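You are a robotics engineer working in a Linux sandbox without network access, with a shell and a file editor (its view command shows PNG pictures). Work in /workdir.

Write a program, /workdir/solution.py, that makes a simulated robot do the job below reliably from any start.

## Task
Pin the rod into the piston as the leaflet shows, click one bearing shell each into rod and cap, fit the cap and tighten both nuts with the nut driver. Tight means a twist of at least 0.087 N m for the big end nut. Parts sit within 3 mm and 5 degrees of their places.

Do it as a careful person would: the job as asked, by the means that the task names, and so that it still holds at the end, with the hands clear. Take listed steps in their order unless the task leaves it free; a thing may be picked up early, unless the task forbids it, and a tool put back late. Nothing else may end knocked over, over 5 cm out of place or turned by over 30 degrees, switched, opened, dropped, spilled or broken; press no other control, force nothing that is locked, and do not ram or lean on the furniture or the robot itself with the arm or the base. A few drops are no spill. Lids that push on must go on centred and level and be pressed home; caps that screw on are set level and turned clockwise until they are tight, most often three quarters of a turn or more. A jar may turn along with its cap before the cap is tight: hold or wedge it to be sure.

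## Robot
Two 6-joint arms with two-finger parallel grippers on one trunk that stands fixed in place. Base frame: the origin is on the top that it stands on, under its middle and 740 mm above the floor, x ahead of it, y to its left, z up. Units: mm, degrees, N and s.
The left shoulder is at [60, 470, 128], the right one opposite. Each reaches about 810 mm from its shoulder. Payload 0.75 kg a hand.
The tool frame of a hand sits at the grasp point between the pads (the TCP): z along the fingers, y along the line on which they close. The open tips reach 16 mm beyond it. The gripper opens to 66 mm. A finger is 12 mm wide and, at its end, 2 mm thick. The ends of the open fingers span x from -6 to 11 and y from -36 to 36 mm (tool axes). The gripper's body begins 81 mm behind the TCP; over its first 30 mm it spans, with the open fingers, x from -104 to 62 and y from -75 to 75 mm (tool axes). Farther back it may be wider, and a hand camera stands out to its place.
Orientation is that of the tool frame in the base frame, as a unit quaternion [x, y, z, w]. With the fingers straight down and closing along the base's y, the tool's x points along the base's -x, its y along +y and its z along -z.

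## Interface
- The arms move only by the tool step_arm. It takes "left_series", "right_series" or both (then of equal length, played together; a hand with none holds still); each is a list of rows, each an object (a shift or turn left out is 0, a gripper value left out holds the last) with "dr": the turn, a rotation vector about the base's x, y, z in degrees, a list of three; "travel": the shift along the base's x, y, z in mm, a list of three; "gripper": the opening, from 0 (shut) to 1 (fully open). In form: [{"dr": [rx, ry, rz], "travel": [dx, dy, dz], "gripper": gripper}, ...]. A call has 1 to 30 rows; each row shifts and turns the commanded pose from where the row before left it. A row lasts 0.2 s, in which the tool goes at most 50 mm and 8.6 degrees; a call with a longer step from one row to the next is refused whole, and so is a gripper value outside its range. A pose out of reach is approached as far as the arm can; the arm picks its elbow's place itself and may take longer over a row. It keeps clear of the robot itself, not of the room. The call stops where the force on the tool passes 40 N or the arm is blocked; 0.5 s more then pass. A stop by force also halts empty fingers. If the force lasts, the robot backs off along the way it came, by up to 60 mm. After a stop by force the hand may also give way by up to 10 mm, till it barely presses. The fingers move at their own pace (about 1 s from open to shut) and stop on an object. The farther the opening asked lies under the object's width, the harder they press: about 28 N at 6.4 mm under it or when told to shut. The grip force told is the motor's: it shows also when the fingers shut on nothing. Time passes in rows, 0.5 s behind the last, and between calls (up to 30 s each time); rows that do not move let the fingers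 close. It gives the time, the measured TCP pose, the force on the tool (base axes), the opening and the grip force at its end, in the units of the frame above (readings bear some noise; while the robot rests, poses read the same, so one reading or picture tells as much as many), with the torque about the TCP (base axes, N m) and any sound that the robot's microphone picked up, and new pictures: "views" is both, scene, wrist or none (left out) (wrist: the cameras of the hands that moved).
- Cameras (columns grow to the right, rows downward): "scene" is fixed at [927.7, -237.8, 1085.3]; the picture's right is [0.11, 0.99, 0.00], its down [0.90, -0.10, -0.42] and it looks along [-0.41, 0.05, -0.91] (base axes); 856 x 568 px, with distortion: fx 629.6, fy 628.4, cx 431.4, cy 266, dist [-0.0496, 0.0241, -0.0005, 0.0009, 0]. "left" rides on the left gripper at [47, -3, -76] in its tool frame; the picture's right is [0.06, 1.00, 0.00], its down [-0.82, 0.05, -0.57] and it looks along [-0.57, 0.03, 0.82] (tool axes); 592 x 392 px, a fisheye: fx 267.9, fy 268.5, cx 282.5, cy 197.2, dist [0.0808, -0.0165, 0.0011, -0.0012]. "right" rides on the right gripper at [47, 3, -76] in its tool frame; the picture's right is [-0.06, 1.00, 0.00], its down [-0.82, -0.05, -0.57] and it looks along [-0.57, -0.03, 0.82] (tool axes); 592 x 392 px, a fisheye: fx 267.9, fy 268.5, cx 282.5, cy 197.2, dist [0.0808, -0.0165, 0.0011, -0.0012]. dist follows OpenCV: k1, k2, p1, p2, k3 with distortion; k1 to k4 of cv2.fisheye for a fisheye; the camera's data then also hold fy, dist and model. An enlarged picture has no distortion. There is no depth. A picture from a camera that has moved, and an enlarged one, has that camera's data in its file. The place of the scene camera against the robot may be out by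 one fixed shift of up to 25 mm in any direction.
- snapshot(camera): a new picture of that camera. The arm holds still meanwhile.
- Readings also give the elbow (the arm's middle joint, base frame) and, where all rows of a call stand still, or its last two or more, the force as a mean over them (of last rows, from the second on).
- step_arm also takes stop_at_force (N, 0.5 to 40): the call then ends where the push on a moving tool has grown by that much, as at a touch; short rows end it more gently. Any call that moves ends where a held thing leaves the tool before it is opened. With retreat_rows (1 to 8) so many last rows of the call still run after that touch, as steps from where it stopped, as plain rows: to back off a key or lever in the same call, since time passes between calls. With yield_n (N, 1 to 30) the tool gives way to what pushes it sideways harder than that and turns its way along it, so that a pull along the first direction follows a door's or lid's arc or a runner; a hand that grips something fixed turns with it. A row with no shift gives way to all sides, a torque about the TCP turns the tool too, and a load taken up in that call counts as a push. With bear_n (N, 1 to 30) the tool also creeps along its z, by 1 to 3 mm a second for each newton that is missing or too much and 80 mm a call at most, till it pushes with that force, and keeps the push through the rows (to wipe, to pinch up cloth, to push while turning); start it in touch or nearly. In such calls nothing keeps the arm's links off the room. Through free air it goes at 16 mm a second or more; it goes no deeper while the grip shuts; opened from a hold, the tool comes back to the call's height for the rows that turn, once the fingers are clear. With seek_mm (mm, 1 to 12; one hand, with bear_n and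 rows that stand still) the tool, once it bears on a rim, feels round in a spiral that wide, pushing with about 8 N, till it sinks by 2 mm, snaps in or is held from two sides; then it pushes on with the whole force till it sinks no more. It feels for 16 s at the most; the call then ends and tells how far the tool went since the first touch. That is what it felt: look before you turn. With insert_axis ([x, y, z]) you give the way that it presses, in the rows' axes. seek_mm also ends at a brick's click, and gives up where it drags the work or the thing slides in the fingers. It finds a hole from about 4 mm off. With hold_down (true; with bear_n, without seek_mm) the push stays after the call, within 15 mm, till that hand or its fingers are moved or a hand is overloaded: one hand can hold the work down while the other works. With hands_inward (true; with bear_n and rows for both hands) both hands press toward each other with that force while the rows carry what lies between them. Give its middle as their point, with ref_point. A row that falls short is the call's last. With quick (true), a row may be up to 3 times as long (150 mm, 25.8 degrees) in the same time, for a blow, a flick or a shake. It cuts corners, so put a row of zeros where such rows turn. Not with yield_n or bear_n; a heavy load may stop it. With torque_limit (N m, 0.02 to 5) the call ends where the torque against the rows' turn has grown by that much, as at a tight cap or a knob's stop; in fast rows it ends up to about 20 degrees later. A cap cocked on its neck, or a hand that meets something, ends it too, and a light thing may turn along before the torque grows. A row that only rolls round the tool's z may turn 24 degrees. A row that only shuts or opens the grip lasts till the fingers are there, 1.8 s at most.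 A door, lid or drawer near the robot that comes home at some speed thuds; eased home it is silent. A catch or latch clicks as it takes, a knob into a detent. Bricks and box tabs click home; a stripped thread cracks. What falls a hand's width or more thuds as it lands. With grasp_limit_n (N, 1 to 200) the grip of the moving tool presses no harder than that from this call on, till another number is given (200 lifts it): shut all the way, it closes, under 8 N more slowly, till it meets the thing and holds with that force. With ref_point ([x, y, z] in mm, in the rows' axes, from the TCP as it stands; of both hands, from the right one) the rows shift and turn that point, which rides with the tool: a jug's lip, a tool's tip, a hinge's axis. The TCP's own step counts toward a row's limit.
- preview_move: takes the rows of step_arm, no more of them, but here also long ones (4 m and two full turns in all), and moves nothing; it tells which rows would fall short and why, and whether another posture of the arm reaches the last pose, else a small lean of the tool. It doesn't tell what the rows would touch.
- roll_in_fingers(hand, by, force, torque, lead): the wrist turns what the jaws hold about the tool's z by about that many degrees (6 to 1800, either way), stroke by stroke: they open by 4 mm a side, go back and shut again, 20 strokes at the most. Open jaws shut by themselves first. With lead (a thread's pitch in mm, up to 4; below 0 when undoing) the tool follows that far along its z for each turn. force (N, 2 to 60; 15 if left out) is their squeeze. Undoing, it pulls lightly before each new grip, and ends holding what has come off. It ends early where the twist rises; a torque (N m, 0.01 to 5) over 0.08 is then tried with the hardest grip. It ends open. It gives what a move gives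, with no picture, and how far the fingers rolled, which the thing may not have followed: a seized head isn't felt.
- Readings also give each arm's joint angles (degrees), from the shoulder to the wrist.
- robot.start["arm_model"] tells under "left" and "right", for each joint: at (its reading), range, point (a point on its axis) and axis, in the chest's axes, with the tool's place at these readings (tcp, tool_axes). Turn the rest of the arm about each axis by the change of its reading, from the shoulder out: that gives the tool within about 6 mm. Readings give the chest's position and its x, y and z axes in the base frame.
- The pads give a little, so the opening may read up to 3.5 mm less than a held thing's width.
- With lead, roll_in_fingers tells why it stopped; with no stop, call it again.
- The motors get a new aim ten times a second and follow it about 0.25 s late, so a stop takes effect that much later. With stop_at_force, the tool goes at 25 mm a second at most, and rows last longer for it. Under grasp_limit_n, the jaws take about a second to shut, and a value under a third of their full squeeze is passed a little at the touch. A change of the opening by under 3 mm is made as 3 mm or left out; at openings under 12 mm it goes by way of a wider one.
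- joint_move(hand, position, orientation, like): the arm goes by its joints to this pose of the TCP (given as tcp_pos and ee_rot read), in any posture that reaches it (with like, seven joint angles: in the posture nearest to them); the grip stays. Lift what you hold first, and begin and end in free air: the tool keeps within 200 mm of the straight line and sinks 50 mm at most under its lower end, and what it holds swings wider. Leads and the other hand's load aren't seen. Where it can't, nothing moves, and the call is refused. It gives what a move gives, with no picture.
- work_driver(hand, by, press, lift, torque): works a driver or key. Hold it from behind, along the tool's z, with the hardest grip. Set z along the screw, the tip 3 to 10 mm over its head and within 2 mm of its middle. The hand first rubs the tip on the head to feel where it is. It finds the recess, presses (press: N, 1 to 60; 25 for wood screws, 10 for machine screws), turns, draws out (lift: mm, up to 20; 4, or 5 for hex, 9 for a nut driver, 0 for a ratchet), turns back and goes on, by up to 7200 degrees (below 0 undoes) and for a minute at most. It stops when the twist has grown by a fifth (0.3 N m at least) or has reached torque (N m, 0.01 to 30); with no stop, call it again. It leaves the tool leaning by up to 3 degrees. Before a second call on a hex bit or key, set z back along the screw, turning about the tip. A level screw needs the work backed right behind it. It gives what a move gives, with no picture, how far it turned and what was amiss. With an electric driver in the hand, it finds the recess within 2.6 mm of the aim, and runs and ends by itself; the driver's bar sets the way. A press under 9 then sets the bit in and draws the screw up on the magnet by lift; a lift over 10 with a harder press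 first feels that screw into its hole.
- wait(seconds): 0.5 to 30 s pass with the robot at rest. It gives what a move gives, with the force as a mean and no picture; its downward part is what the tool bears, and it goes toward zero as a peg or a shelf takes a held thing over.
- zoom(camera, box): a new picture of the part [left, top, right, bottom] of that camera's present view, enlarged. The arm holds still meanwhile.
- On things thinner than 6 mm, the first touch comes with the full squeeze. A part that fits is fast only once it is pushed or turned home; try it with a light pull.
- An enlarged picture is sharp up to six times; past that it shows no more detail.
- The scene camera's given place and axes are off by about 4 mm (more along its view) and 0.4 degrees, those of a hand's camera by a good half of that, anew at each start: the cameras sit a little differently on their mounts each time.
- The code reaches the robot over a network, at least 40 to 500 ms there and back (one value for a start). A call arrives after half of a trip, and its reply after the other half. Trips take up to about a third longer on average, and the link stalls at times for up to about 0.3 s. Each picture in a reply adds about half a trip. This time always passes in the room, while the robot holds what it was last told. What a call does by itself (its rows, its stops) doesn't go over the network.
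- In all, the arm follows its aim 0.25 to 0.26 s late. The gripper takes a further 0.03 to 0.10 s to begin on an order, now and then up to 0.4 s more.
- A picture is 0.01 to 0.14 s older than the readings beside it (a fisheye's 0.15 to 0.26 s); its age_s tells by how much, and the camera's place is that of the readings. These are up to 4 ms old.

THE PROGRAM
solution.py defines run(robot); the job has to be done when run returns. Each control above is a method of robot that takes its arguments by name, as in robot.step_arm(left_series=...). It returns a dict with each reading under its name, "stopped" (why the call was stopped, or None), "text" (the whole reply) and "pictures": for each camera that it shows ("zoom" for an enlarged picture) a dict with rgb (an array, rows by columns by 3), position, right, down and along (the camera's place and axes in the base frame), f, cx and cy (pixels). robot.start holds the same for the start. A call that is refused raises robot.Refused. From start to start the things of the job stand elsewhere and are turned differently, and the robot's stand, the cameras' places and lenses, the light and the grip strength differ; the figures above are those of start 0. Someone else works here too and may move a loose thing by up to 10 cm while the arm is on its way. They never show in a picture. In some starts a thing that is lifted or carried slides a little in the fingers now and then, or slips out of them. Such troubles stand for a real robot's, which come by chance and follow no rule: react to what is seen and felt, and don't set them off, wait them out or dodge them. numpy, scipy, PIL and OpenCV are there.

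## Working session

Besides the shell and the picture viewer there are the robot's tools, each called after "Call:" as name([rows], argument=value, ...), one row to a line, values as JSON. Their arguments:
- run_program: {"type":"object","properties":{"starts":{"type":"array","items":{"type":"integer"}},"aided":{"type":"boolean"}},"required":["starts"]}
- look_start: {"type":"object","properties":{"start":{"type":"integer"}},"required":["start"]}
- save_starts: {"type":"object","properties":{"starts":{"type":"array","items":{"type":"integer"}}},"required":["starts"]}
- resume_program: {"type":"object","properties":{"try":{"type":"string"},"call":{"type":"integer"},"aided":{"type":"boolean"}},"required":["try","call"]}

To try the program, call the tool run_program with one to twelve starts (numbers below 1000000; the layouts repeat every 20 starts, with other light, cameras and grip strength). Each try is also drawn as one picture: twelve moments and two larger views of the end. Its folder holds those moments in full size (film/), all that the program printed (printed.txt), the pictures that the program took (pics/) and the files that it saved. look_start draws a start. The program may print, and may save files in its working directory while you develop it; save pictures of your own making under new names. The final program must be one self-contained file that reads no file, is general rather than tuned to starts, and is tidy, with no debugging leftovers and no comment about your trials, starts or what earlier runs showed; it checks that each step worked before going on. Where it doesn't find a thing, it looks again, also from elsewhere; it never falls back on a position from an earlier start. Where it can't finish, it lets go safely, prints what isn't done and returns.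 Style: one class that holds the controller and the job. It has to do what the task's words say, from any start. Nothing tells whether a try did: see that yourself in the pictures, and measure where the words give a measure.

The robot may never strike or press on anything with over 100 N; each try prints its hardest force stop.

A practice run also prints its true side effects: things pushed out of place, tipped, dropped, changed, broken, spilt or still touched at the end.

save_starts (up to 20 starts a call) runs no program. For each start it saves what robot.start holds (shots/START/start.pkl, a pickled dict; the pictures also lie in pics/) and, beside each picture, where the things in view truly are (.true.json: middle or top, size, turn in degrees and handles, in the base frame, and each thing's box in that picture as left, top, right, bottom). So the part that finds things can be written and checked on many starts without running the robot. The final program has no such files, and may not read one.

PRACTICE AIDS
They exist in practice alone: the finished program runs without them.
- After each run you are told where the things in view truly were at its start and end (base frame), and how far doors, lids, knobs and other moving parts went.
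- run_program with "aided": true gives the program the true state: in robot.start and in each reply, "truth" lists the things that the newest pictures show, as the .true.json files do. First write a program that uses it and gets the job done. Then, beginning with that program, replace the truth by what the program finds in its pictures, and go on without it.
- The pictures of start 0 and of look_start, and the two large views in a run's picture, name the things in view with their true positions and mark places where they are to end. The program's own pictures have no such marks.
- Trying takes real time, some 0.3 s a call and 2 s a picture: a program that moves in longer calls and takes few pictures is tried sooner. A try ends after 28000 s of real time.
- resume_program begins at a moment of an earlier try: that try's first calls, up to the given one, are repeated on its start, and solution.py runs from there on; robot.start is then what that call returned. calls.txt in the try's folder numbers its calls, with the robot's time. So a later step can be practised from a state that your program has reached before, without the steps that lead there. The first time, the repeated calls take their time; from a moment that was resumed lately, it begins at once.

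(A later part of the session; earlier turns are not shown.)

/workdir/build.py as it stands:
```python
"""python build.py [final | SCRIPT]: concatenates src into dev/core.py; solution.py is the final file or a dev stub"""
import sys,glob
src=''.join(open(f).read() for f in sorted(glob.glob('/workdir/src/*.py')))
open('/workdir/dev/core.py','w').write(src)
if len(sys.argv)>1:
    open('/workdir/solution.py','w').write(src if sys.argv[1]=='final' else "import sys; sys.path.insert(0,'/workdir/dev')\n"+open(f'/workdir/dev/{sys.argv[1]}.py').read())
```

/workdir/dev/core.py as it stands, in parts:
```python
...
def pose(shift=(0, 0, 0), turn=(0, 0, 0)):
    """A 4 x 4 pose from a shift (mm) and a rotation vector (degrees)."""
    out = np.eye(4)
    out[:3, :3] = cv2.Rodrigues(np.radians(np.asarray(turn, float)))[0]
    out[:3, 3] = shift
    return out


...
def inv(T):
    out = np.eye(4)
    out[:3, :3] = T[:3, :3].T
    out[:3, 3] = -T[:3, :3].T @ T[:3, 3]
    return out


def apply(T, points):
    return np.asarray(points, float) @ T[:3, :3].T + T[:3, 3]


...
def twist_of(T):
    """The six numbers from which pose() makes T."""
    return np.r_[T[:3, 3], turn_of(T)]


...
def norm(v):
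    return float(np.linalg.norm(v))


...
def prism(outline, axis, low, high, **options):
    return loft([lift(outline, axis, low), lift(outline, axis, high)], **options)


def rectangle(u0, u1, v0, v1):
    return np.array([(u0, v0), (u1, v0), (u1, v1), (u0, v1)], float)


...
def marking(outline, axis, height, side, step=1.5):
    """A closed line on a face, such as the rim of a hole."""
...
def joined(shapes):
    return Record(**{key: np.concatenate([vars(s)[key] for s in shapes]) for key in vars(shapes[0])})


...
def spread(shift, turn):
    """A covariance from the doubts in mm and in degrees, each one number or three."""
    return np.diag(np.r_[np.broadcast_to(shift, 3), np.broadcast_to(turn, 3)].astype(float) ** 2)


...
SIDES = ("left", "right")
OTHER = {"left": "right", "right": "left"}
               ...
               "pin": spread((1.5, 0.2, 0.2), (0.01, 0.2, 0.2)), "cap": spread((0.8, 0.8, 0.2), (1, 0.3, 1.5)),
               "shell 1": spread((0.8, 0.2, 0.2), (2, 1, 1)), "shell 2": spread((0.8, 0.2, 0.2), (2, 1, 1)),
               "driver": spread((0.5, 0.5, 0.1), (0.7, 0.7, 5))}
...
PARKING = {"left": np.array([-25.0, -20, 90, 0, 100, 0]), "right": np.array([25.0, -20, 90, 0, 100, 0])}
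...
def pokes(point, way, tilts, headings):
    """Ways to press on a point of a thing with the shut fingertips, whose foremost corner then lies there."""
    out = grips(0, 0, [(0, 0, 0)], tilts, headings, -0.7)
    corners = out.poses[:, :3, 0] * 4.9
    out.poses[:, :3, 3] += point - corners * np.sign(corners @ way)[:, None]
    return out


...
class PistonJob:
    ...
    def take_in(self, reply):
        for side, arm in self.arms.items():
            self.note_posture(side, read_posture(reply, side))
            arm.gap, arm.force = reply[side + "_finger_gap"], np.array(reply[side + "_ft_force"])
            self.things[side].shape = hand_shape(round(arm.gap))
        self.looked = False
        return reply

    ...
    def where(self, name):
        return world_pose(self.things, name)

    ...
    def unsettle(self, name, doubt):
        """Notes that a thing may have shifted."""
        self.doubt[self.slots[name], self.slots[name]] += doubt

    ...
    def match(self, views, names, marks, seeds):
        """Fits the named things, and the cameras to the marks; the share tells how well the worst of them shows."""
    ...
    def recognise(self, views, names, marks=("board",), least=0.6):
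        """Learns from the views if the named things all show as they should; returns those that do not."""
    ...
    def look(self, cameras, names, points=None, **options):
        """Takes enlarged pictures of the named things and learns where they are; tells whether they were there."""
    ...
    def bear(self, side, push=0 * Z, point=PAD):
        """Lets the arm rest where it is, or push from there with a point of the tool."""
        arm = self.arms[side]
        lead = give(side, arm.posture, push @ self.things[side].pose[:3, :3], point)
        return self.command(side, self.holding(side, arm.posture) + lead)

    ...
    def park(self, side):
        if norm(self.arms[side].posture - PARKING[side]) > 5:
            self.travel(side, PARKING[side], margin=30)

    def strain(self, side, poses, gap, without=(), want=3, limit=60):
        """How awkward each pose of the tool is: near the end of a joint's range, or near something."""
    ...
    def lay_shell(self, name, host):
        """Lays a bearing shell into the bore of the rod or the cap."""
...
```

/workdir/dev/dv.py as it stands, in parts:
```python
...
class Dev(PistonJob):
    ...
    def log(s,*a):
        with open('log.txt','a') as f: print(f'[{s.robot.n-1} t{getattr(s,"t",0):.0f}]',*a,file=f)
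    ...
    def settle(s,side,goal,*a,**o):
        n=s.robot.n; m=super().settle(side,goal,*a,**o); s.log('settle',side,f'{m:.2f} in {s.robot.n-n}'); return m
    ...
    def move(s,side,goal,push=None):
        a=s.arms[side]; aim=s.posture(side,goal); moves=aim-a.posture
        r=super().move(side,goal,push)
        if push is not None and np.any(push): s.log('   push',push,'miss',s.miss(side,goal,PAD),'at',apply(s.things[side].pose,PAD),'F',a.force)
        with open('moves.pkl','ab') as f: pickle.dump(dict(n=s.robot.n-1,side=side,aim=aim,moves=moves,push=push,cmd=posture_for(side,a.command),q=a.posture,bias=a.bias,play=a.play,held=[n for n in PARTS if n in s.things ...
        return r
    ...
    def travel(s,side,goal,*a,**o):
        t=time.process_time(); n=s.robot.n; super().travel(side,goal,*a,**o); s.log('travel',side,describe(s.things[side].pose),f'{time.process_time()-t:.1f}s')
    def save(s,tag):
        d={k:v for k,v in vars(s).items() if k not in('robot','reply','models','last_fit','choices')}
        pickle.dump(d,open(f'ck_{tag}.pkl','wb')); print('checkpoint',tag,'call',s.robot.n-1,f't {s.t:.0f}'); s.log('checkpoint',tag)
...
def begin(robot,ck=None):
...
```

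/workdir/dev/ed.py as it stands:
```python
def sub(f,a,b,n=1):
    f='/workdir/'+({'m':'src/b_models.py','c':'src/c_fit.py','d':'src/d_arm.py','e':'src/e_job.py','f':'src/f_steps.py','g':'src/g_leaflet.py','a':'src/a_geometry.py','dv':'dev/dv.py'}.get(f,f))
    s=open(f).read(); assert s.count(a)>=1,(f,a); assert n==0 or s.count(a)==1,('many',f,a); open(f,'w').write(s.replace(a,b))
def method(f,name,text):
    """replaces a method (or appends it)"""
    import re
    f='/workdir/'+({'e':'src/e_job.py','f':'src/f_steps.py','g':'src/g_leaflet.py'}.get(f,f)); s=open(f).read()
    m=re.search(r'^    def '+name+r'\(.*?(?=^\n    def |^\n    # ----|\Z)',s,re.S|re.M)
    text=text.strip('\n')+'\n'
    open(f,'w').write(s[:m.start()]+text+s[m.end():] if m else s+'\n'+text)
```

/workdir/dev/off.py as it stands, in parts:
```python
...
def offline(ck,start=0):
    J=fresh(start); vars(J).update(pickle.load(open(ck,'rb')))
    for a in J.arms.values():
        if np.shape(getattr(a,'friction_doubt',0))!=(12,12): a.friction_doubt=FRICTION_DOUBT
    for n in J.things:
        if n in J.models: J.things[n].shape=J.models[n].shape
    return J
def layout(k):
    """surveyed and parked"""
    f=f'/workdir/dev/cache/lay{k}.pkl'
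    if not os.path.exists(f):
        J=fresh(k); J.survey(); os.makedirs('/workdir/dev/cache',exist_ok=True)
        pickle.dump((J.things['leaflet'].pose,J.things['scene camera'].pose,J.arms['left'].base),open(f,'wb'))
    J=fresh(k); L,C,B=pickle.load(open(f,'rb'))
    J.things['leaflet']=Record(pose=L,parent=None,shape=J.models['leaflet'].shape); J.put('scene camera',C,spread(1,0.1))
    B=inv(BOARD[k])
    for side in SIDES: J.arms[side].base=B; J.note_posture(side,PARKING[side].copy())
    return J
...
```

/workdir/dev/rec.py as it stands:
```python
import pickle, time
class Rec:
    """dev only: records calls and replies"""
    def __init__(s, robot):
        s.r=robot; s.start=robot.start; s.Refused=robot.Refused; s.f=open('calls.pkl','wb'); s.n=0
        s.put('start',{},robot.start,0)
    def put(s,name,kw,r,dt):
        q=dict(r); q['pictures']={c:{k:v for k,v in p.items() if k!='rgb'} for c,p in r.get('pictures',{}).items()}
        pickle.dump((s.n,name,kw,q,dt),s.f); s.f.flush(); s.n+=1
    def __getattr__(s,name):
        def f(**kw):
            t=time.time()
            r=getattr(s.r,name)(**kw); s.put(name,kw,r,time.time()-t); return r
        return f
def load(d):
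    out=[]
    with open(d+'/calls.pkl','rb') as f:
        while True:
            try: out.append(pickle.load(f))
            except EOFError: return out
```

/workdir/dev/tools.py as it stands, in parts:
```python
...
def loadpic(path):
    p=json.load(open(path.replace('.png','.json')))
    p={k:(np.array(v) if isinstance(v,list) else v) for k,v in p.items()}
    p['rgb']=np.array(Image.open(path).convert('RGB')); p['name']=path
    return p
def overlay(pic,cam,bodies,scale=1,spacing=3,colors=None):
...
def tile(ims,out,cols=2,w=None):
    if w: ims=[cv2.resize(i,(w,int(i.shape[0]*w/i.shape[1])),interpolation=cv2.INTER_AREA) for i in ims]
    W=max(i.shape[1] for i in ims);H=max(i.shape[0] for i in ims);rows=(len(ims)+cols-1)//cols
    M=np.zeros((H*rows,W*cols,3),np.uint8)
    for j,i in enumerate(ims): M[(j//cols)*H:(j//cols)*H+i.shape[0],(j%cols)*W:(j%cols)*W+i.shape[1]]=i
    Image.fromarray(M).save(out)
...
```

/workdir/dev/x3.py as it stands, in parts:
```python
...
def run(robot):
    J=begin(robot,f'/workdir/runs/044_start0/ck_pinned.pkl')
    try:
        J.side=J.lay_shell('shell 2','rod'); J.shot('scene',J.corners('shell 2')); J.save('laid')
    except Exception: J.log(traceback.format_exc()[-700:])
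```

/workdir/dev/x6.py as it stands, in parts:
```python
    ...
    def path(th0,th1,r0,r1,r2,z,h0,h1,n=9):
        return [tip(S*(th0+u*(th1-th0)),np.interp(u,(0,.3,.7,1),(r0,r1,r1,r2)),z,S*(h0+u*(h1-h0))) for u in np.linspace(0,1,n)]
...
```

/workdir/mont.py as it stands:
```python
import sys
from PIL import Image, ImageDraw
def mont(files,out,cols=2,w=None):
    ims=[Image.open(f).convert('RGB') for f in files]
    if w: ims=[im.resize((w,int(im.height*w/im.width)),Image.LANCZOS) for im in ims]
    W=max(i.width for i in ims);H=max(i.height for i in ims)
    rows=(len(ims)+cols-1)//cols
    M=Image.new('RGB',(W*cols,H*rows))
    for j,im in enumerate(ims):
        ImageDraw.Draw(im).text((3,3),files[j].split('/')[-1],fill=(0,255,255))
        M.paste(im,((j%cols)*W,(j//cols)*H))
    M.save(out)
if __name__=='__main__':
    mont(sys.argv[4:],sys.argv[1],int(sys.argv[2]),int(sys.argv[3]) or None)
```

View /workdir/pics/m.png

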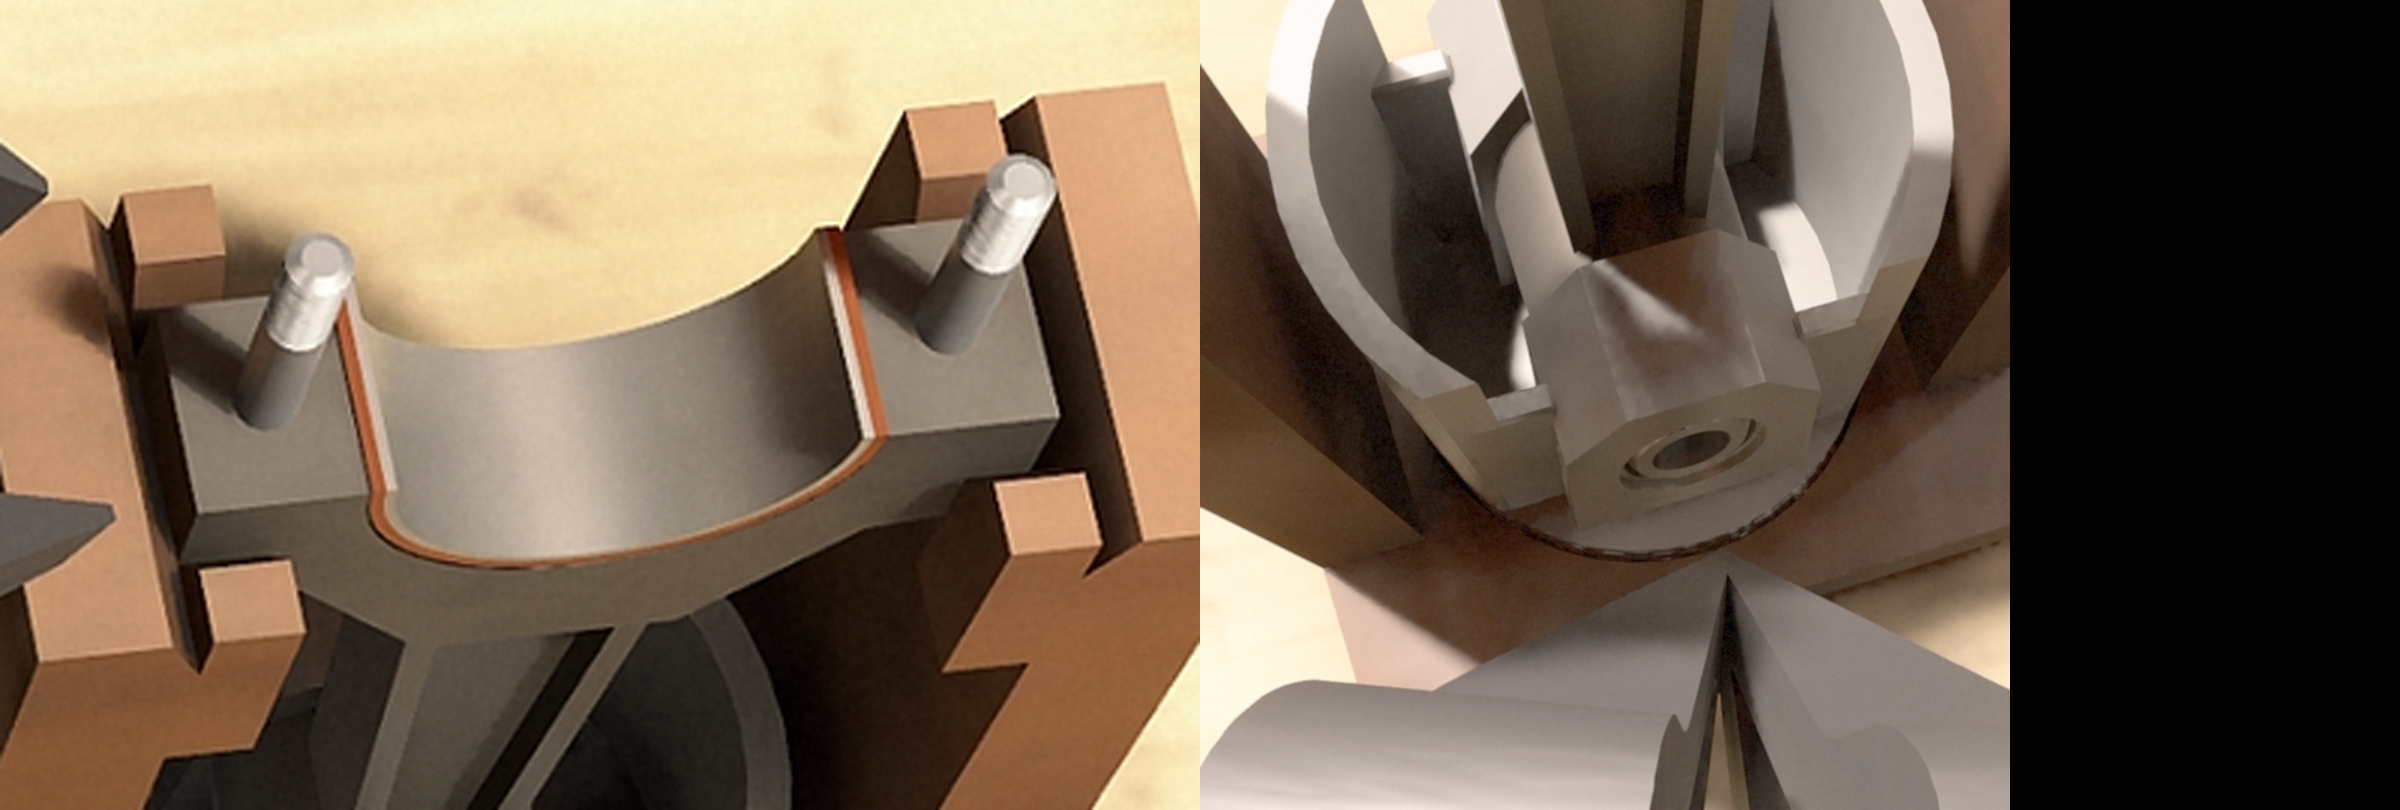

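```bash
cd /workdir; cat > /tmp/d10.py <<'E'
import sys; sys.path.insert(0,'/workdir/dev')
from off import *
J=offline('/workdir/runs/044_start0/ck_pinned.pkl')
C=load('/workdir/runs/045_start0'); R={n:r for n,_,_,r,_ in C}
ims=[]
for n,f in ((235,280),(237,282)):
    J.take_in(R[n]); p=loadpic(f'/workdir/runs/045_start0/pics/{f}_zoom.png'); v=Record(picture=p,carrier='right camera',mount=np.eye(4))
    J.recognise([v],[],('board',))
    for a in (-6,-3,0,3):
        J.put('shell 2',pose((-40,-270,46.5),(a,0,0)),spread((0.8,.3,.3),(1,1,1)))
        r=J.match([v],['shell 2'],('board',),1); print(a,twist_of(r.poses['shell 2']),round(r.score,1),r.match)
    J.put('shell 2',pose((-40,-270,46.5)),spread((0.8,.3,.3),(1,1,1)))
    q=dict(p,rgb=(255*(p['rgb']/255.)**0.5).astype(np.uint8))
    ims.append(overlay(q,J.where('right camera'),[(J.things['shell 2'].shape,J.where('shell 2')),(J.things['board'].shape,np.eye(4))],1.5,6))
tile(ims,'/workdir/pics/m.png',2)
E
python /tmp/d10.py
```

```text
look right ok board:0.77/261 0.1s
-6 [ -39.95 -269.68   46.71   -4.8    -0.12    0.07] 139.8 {'board': (0.7920489296636085, 259), 'shell 2': (1.0, 87)}
-3 [ -39.94 -269.72   46.76   -2.97   -0.11    0.07] 129.3 {'board': (0.7831325301204819, 260), 'shell 2': (0.7407407407407407, 60)}
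0 [ -39.94 -269.73   46.76    0.02   -0.12    0.07] 129.0 {'board': (0.7761194029850746, 260), 'shell 2': (0.5504587155963303, 60)}
3 [ -39.95 -269.8    46.81    4.85   -0.12    0.11] 134.8 {'board': (0.7938461538461539, 258), 'shell 2': (0.6535433070866141, 83)}
look right ok board:0.73/205 0.5s
-6 [ -40.01 -269.6    46.68   -4.99   -0.25    0.17] 116.7 {'board': (0.7976190476190477, 201), 'shell 2': (1.0, 90)}
-3 [ -39.96 -269.69   46.74   -4.75   -0.18    0.07] 111.7 {'board': (0.7984189723320159, 202), 'shell 2': (1.0, 88)}
0 [ -40.02 -269.63   46.67   -0.06   -0.31    0.18] 104.0 {'board': (0.7338129496402878, 204), 'shell 2': (0.7558139534883721, 65)}
3 [ -40.01 -269.66   46.69    3.09   -0.29    0.17] 103.9 {'board': (0.6938775510204082, 204), 'shell 2': (0.7407407407407407, 60)}
```

```bash
cd /workdir; python - <<'E'
import sys; sys.path.insert(0,'/workdir/dev')
from rec import load
import collections
ks=collections.Counter()
for d in ('045_start0','044_start0','042_start0','041_start0','040_start0'):
  for n,name,kw,r,dt in load('/workdir/runs/'+d):
    for k in r:
        if not k.startswith(('left_','right_','chest')) and k not in('t','stopped','text','pictures') and 'times' not in k: ks[(k,str(r[k])[:80])]+=1
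for k,v in ks.most_common(30): print(v,str(k)[:200])
E
```

```text
10 ("left joints allow a turn about the tool's z of", '[170.0, -170.0]')
9 ('taken', '')
7 ("right joints allow a turn about the tool's z of", '[170.0, -170.0]')
5 ('arm_model', "{'left': {'at': [50.02, 5.11, 0.0, 81.79, 0.15, 93.95, 49.77], 'range': [[-175.0")
5 ("right joints allow a turn about the tool's z of", '[150.0, -200.0]')
5 ("left joints allow a turn about the tool's z of", '[110.0, -230.0]')
4 ("right joints allow a turn about the tool's z of", '[170.0, -180.0]')
3 ("right joints allow a turn about the tool's z of", '[250.0, -90.0]')
2 ("right joints allow a turn about the tool's z of", '[300.0, -40.0]')
2 ("left joints allow a turn about the tool's z of", '[60.0, -280.0]')
2 ("left joints allow a turn about the tool's z of", '[50.0, -290.0]')
2 ("left joints allow a turn about the tool's z of", '[110.0, -240.0]')
2 ("right joints allow a turn about the tool's z of", '[200.0, -140.0]')
2 ("right joints allow a turn about the tool's z of", '[180.0, -160.0]')
2 ("left joints allow a turn about the tool's z of", '[230.0, -110.0]')
1 ("right joints allow a turn about the tool's z of", '[260.0, -90.0]')
1 ("left joints allow a turn about the tool's z of", '[90.0, -260.0]')
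1 ("left joints allow a turn about the tool's z of", '[70.0, -280.0]')
1 ("left joints allow a turn about the tool's z of", '[260.0, -80.0]')
1 ("left joints allow a turn about the tool's z of", '[260.0, -90.0]')
1 ("left joints allow a turn about the tool's z of", '[280.0, -60.0]')
1 ("left joints allow a turn about the tool's z of", '[290.0, -50.0]')
1 ("left joints allow a turn about the tool's z of", '[140.0, -200.0]')
1 ("left joints allow a turn about the tool's z of", '[180.0, -170.0]')
1 ("right joints allow a turn about the tool's z of", '[120.0, -220.0]')
1 ("left joints allow a turn about the tool's z of", '[60.0, -290.0]')
1 ("left joints allow a turn about the tool's z of", '[120.0, -230.0]')
1 ("left joints allow a turn about the tool's z of", '[180.0, -160.0]')
1 ("left joints allow a turn about the tool's z of", '[120.0, -220.0]')
1 ("left joints allow a turn about the tool's z of", '[40.0, -300.0]')
```

```bash
cd /workdir; cd dev; python - <<'E'
from ed import *
sub('e','''"shell 1": spread((0.8, 0.2, 0.2), (2, 1, 1)), "shell 2": spread((0.8, 0.2, 0.2), (2, 1, 1)),''','''"shell 1": spread((0.8, 0.3, 0.3), (6, 1, 1)), "shell 2": spread((0.8, 0.3, 0.3), (6, 1, 1)),''')
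method('f','point_at','''
    def point_at(self, name, point, tilts):
        """Brings the shut fingertips of the handier arm over a point of a thing; returns the arm and its pose on the thing."""
        tips = pokes(apply(self.where(name), point), -Z, tilts, range(0, 360, 15))
        costs = {side: sum(self.strain(side, pose(height * Z) @ tips.poses, 0, want=want) for height, want in ((4, 4), (25, 12)))
                 + 2 * (norm(self.arms[side].posture - PARKING[side]) < 5) for side in SIDES}
        side = min(SIDES, key=lambda side: costs[side].min())
        T = tips.poses[costs[side].argmin()]
        self.park(OTHER[side])
        self.travel(side, pose(25 * Z) @ T, gap=0)
        return side, inv(self.where(name)) @ T
''')
method('g','click_shell','''
    def click_shell(self, name):
        """Presses a shell down into its bore till it clicks."""
        host = self.things[name].parent
        side, T = self.point_at(host, (0, 0, -21.9), range(15, 61, 5))
        self.look([side], [name, host])
        self.settle(side, pose(2 * Z) @ self.where(host) @ T, -Z, 0.8)
        for force in (0, 4, 8, 12, 16, 20, 25, 30):
            reply = self.move(side, pose(-1 * Z) @ self.where(host) @ T, -force * Z)
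            if "click" in reply["text"] or reply["stopped"]:
                break
        self.bear(side)
        self.move(side, pose(20 * Z) @ self.where(host) @ T)
        self.unsettle(name, spread(0.5, 1))
        self.look([side, "scene"], [name, host])
        self.log("shell", twist_of(self.things[name].pose))
''')
E
cat > x3.py <<'E'
from dv import *
import traceback,re
def run(robot):
    J=begin(robot,f'/workdir/runs/045_start0/ck_laid.pkl')
    try:
        J.click_shell('shell 2'); J.save('shell')
        J.unsettle('shell 1',spread(0.2,(6,0,0))); J.lay_shell('shell 1','cap'); J.save('laid'); J.click_shell('shell 1'); J.save('shells')
    except Exception: J.log(traceback.format_exc()[-700:])
E
cd ..; python build.py x3
```

```text
(no output)
```

Call:
resume_program(try="045_start0", call=269)

```text
start 0: the program ran to its end; ended at 483 s after 40 calls; force stops 0; side effects: pr shell0 is still touched; picture: runs/046_start0/film.png
truly, at the start (base frame, mm): forged piston rod middle [485.0, -130.0, 100.0], turned 90.0 degrees; wrist pin middle [615.0, -120.0, 35.0], turned 90.0 degrees; big end cap middle [485.0, 190.0, 34.0], turned 90.0 degrees; bearing shell middle [615.0, -240.0, 35.0], turned 90.0 degrees; bearing shell middle [515.0, -240.0, 35.0], turned 90.0 degrees; big end nut middle [395.0, 108.0, 20.0], turned 117.0 degrees; big end nut middle [457.0, 264.0, 20.0], turned -54.0 degrees; mailer leaflet middle [233.0, -860.0, 173.0], turned 90.0 degrees; piston leaflet middle [243.0, -34.0, 133.0], turned 90.0 degrees; stubby nut driver middle [575.0, 310.0, 64.0], turned 90.0 degrees; piston parts board middle [535.0, 30.0, 81.0], turned 90.0 degrees; slipper piston middle [555.0, 30.0, 41.0], turned 90.0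 degrees; cylinder head leaflet middle [27.0, -860.0, 173.0], turned 90.0 degrees
truly, at the end (base frame, mm): forged piston rod middle [556.0, 29.0, 113.0], turned 90.0 degrees; wrist pin middle [556.0, 30.0, 46.0], turned 90.0 degrees; big end cap middle [485.0, 190.0, 34.0], turned 90.0 degrees; bearing shell middle [426.0, 78.0, 264.0], turned 123.0 degrees; bearing shell middle [556.0, 29.0, 154.0], turned 90.0 degrees; big end nut middle [395.0, 108.0, 20.0], turned 117.0 degrees; big end nut middle [457.0, 264.0, 20.0], turned -54.0 degrees; piston leaflet middle [243.0, -34.0, 133.0], turned 90.0 degrees; slipper piston middle [556.0, 30.0, 41.0], turned -90.0 degrees; piston parts board middle [535.0, 30.0, 81.0], turned 90.0 degrees; stubby nut driver middle [575.0, 310.0, 64.0], turned 90.0 degrees
checkpoint shell call 286 t 440
```

```bash
cd /workdir; cut -c1-200 runs/046_start0/log.txt; cd runs/046_start0; python ../../mont.py ../../pics/m.png 2 900 $(ls look_*.jpg | tail -6)
```

```text
[270 t417] travel right tilt 8 head 31 x [-0.88 -0.45 -0.13] at [-251. -389.  336.] 0.0s
[272 t425] travel left tilt 60 head 0 x [0.5  0.   0.87] at [-11.  -1. 179.] 0.1s
[273 t425] look left FAIL rod:0.84/232 shell 2:0.21/12 board:0.97/187 0.4s
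[273 t425] look left FAIL rod:0.81/232 shell 2:0.49/32 board:0.98/187 0.4s
[273 t425]       shell 2 [ 1.46 -0.78 -0.56  0.02 -0.32 -0.22]
[274 t428] settle left 0.49 in 1
[276 t430]    push [-0. -0. -4.] miss [ 1.08 -0.52  3.42] at [  4.18  -1.61 150.47] F [-3.8  4.6  8.7]
[277 t431]    push [-0. -0. -8.] miss [ 0.92 -0.56  3.26] at [  4.03  -1.65 150.31] F [-0.5  1.4 12.7]
[278 t432]    push [ -0.  -0. -12.] miss [ 0.82 -0.65  3.09] at [  3.92  -1.74 150.14] F [-5.   6.2 15. ]
[279 t433]    push [ -0.  -0. -16.] miss [ 0.76 -0.42  3.19] at [  3.86  -1.52 150.24] F [ 1.4 -2.  19.7]
[280 t435] SOUND heard: snap
[280 t435]    push [ -0.  -0. -20.] miss [ 0.71 -0.32  2.01] at [  3.81  -1.41 149.06] F [-0.8 -0.1 25.1]
[281 t436]    push [ -0.  -0. -25.] miss [ 0.24 -0.34  2.09] at [  3.34  -1.44 149.14] F [ 5.6 -6.8 20. ]
[282 t437]    push [ -0.  -0. -30.] miss [-0.35 -0.74  1.97] at [  2.75  -1.83 149.02] F [-0.5  0.2 31.6]
[286 t440] look left scene ok rod:0.91/622 shell 2:0.79/213 board:0.93/1192 0.2s
[286 t440]       shell 2 [ 1.04 -0.2   0.66  1.64  0.7  -0.04]
[286 t440] shell [ 0.43 -0.18  0.67  1.47  0.97  0.07]
[286 t440] checkpoint shell
[286 t440] choose shell 1 [('rp', 5.4), ('rp', 45.8), ('rd', 5787.0)] 20.8 20.8 tilt 35 head 90 x [-0.    0.82  0.57] at [  60. -301.   56.] 0.4s
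[288 t450] travel left tilt 10 head -42 x [-0.84  0.51 -0.17] at [-253.  324.  337.] 0.1s
[289 t456] travel right tilt 35 head 89 x [-0.01  0.82  0.58] at [  60. -324.   91.] 0.0s
[290 t456] look right ok shell 1:0.79/177 board:0.56/28 0.1s
[290 t456]       shell 1 [ 0.04  0.1   0.13 -9.81 -0.08 -0.08]
[292 t458] look right ok shell 1:0.68/160 board:0.22/10 0.3s
[298 t466] settle right 0.81 in 6
[302 t471] settle right 0.77 in 3
[303 t472] fingers right 0 -> 19.6 force 28.6
[307 t476] look right ok shell 1:0.77/177 board:0.93/13 0.1s
[307 t476]       shell 1 [-0.05 -0.47 -0.09  3.46 -0.56 -0.08]
[308 t481] travel right tilt 53 head 59 x [-0.85  0.53  0.02] at [-132.   17.  284.] 0.1s
[309 t482] poses[k])
    ~~~~~~~~~~^^^^^^^^^^^^^^^^^^^^^^^^^^^^^^^^^^
  File "/workdir/dev/core.py", line 1393, in grasp
    self.travel(side, backed(self.where(name) @ T, 40), gap=grip.gap)
    ~~~~~~~~~~~^^^^^^^^^^^^^^^^^^^^^^^^^^^^^^^^^^^^^^^^^^^^^^^^^^^^^^
  File "/workdir/dev/dv.py", line 58, in travel
    t=time.process_time(); n=s.robot.n; super().travel(side,goal,*a,**o); s.log('travel',side,describe(s.things[side].pose),f'{time.process_time()-t:.1f}s')
                                        ~~~~~~~~~~~~~~^^^^^^^^^^^^^^^^^^
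  File "/workdir/dev/core.py", line 1342, in travel
    raise Unfinished(f"there is no free way for the {side} arm")
core.Unfinished: there is no free way for the left arm
```

View /workdir/pics/m.png

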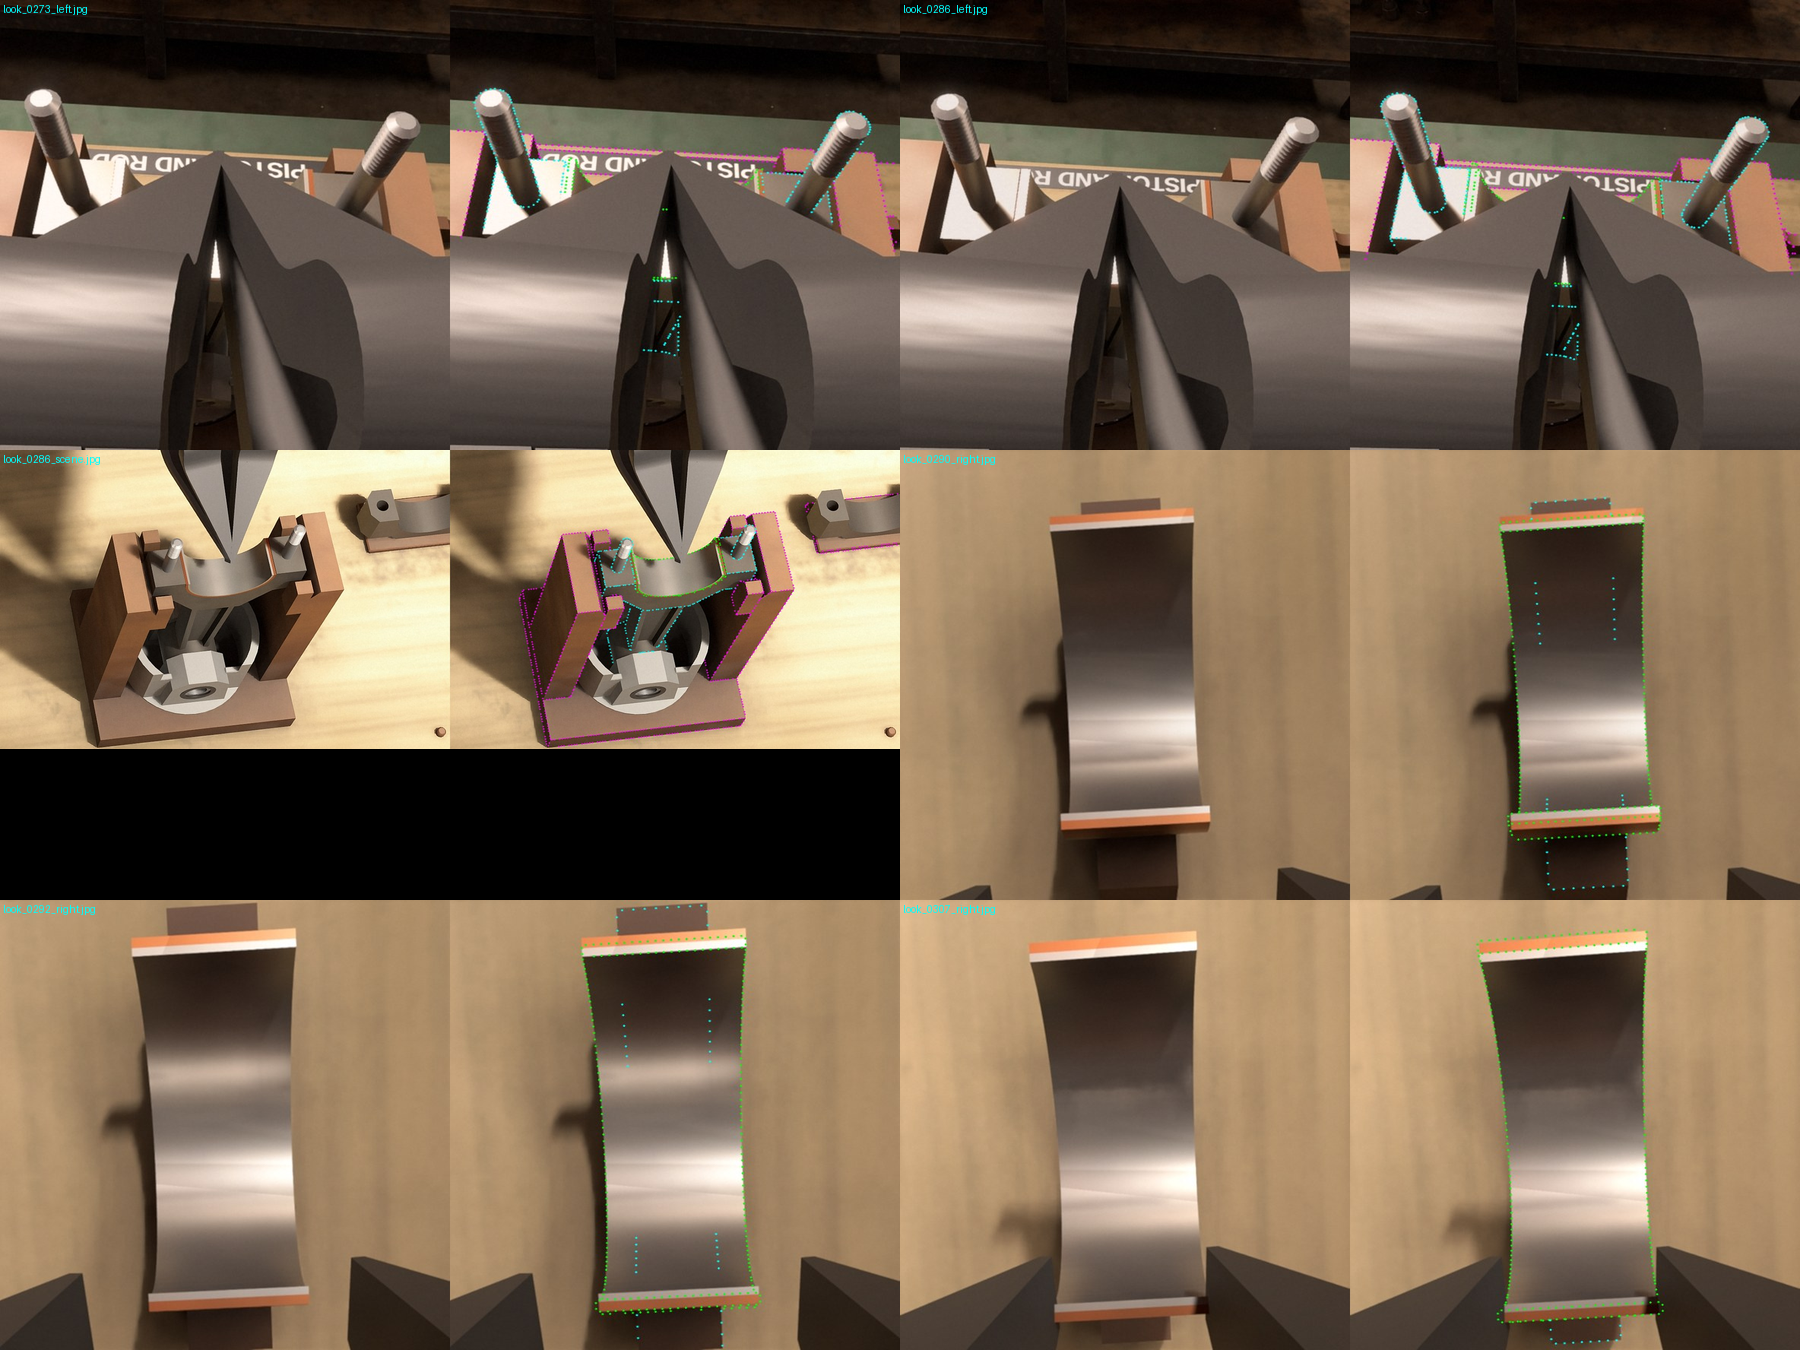

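```bash
cd /workdir; ls runs/046_start0/pics/*.png | tr '\n' ' '; cat > /tmp/d11.py <<'E'
import sys; sys.path.insert(0,'/workdir/dev')
from off import *
def shape(ri,rm,ro,w):
    lining=prism(np.r_[arc(rm,0,-180,25),arc(ri,-180,0,25)],0,-w,w,step=1)
    return joined([prism(np.r_[arc(ro,0,-180,25),arc(ri,-180,0,25)],0,-w,w,step=1)]+[marking(rectangle(-w,w,s*ri,s*rm),2,0,1,step=1) for s in(-1,1)])
fs=sorted(glob.glob('/workdir/runs/046_start0/pics/*.png'))
C=load('/workdir/runs/046_start0'); R={n:r for n,_,_,r,_ in C}
J=offline('/workdir/runs/046_start0/ck_shell.pkl'); J.log=lambda *a:0; J.overlays=False
J.take_in(R[291]); p=loadpic(fs[-2]); print(fs[-2],p['f']); v=Record(picture=p,carrier='right camera',mount=np.eye(4))
J.unsettle('shell 1',spread(0.5,(6,1,1))); J.recognise([v],['shell 1'])
P=J.things['shell 1'].pose; print(twist_of(P))
out=[]
for w in (10,10.2,10.4):
 for ro in (23.3,23.5):
  for ri,rm in ((20.5,22),(20.75,22),(21,22.2),(21.25,22.3),(21.5,22.5)):
    J.models['shell 1'].shape=shape(ri,rm,ro,w); J.put('shell 1',P,spread((.5,.5,1.5),(4,1,1)))
    r=J.match([v],['shell 1'],('board',),3); out.append((round(r.score,1),w,ro,ri,rm,twist_of(r.poses['shell 1']),r.match))
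for o in sorted(out,key=lambda o:-o[0])[:8]: print(*o)
E
python /tmp/d11.py
```

```text
runs/046_start0/pics/316_zoom.png runs/046_start0/pics/321_zoom.png runs/046_start0/pics/334_zoom.png runs/046_start0/pics/335_zoom.png runs/046_start0/pics/339_zoom.png runs/046_start0/pics/341_zoom.png runs/046_start0/pics/357_zoom.png /workdir/runs/046_start0/pics/341_zoom.png 1150.0
[  60.11 -269.86   46.84    0.26    0.1    -0.02]
115.7 10.4 23.5 21.25 22.3 [  60.1  -269.87   45.83   -6.55    0.12   -0.  ] {'shell 1': (1.0, 270), 'board': (0.3953488372093023, 17)}
107.8 10.2 23.3 21 22.2 [  60.12 -269.97   48.18   -4.07    0.13    0.  ] {'shell 1': (0.8352490421455939, 218), 'board': (0.9375, 15)}
107.1 10.4 23.3 21.25 22.3 [  60.1  -269.89   46.03   -6.99    0.11   -0.01] {'shell 1': (0.8461538461538461, 231), 'board': (0.4473684210526316, 17)}
106.6 10.4 23.3 21 22.2 [  60.08 -270.     45.78   -4.61    0.06    0.02] {'shell 1': (0.8703703703703703, 235), 'board': (0.4594594594594595, 17)}
105.5 10.4 23.5 21 22.2 [  60.1  -269.91   45.64   -5.55    0.12    0.  ] {'shell 1': (0.8550185873605948, 230), 'board': (0.425, 17)}
103.3 10.2 23.5 21 22.2 [  60.12 -269.84   48.09   -4.64    0.13   -0.  ] {'shell 1': (0.8339622641509434, 221), 'board': (0.9375, 15)}
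100.8 10.4 23.3 20.75 22 [  60.05 -270.03   45.53   -3.67   -0.04    0.02] {'shell 1': (0.8007246376811594, 221), 'board': (0.53125, 17)}
100.4 10.2 23.5 21.25 22.3 [  60.12 -269.82   48.35   -5.83    0.12   -0.  ] {'shell 1': (0.8377358490566038, 222), 'board': (0.9375, 15)}
```

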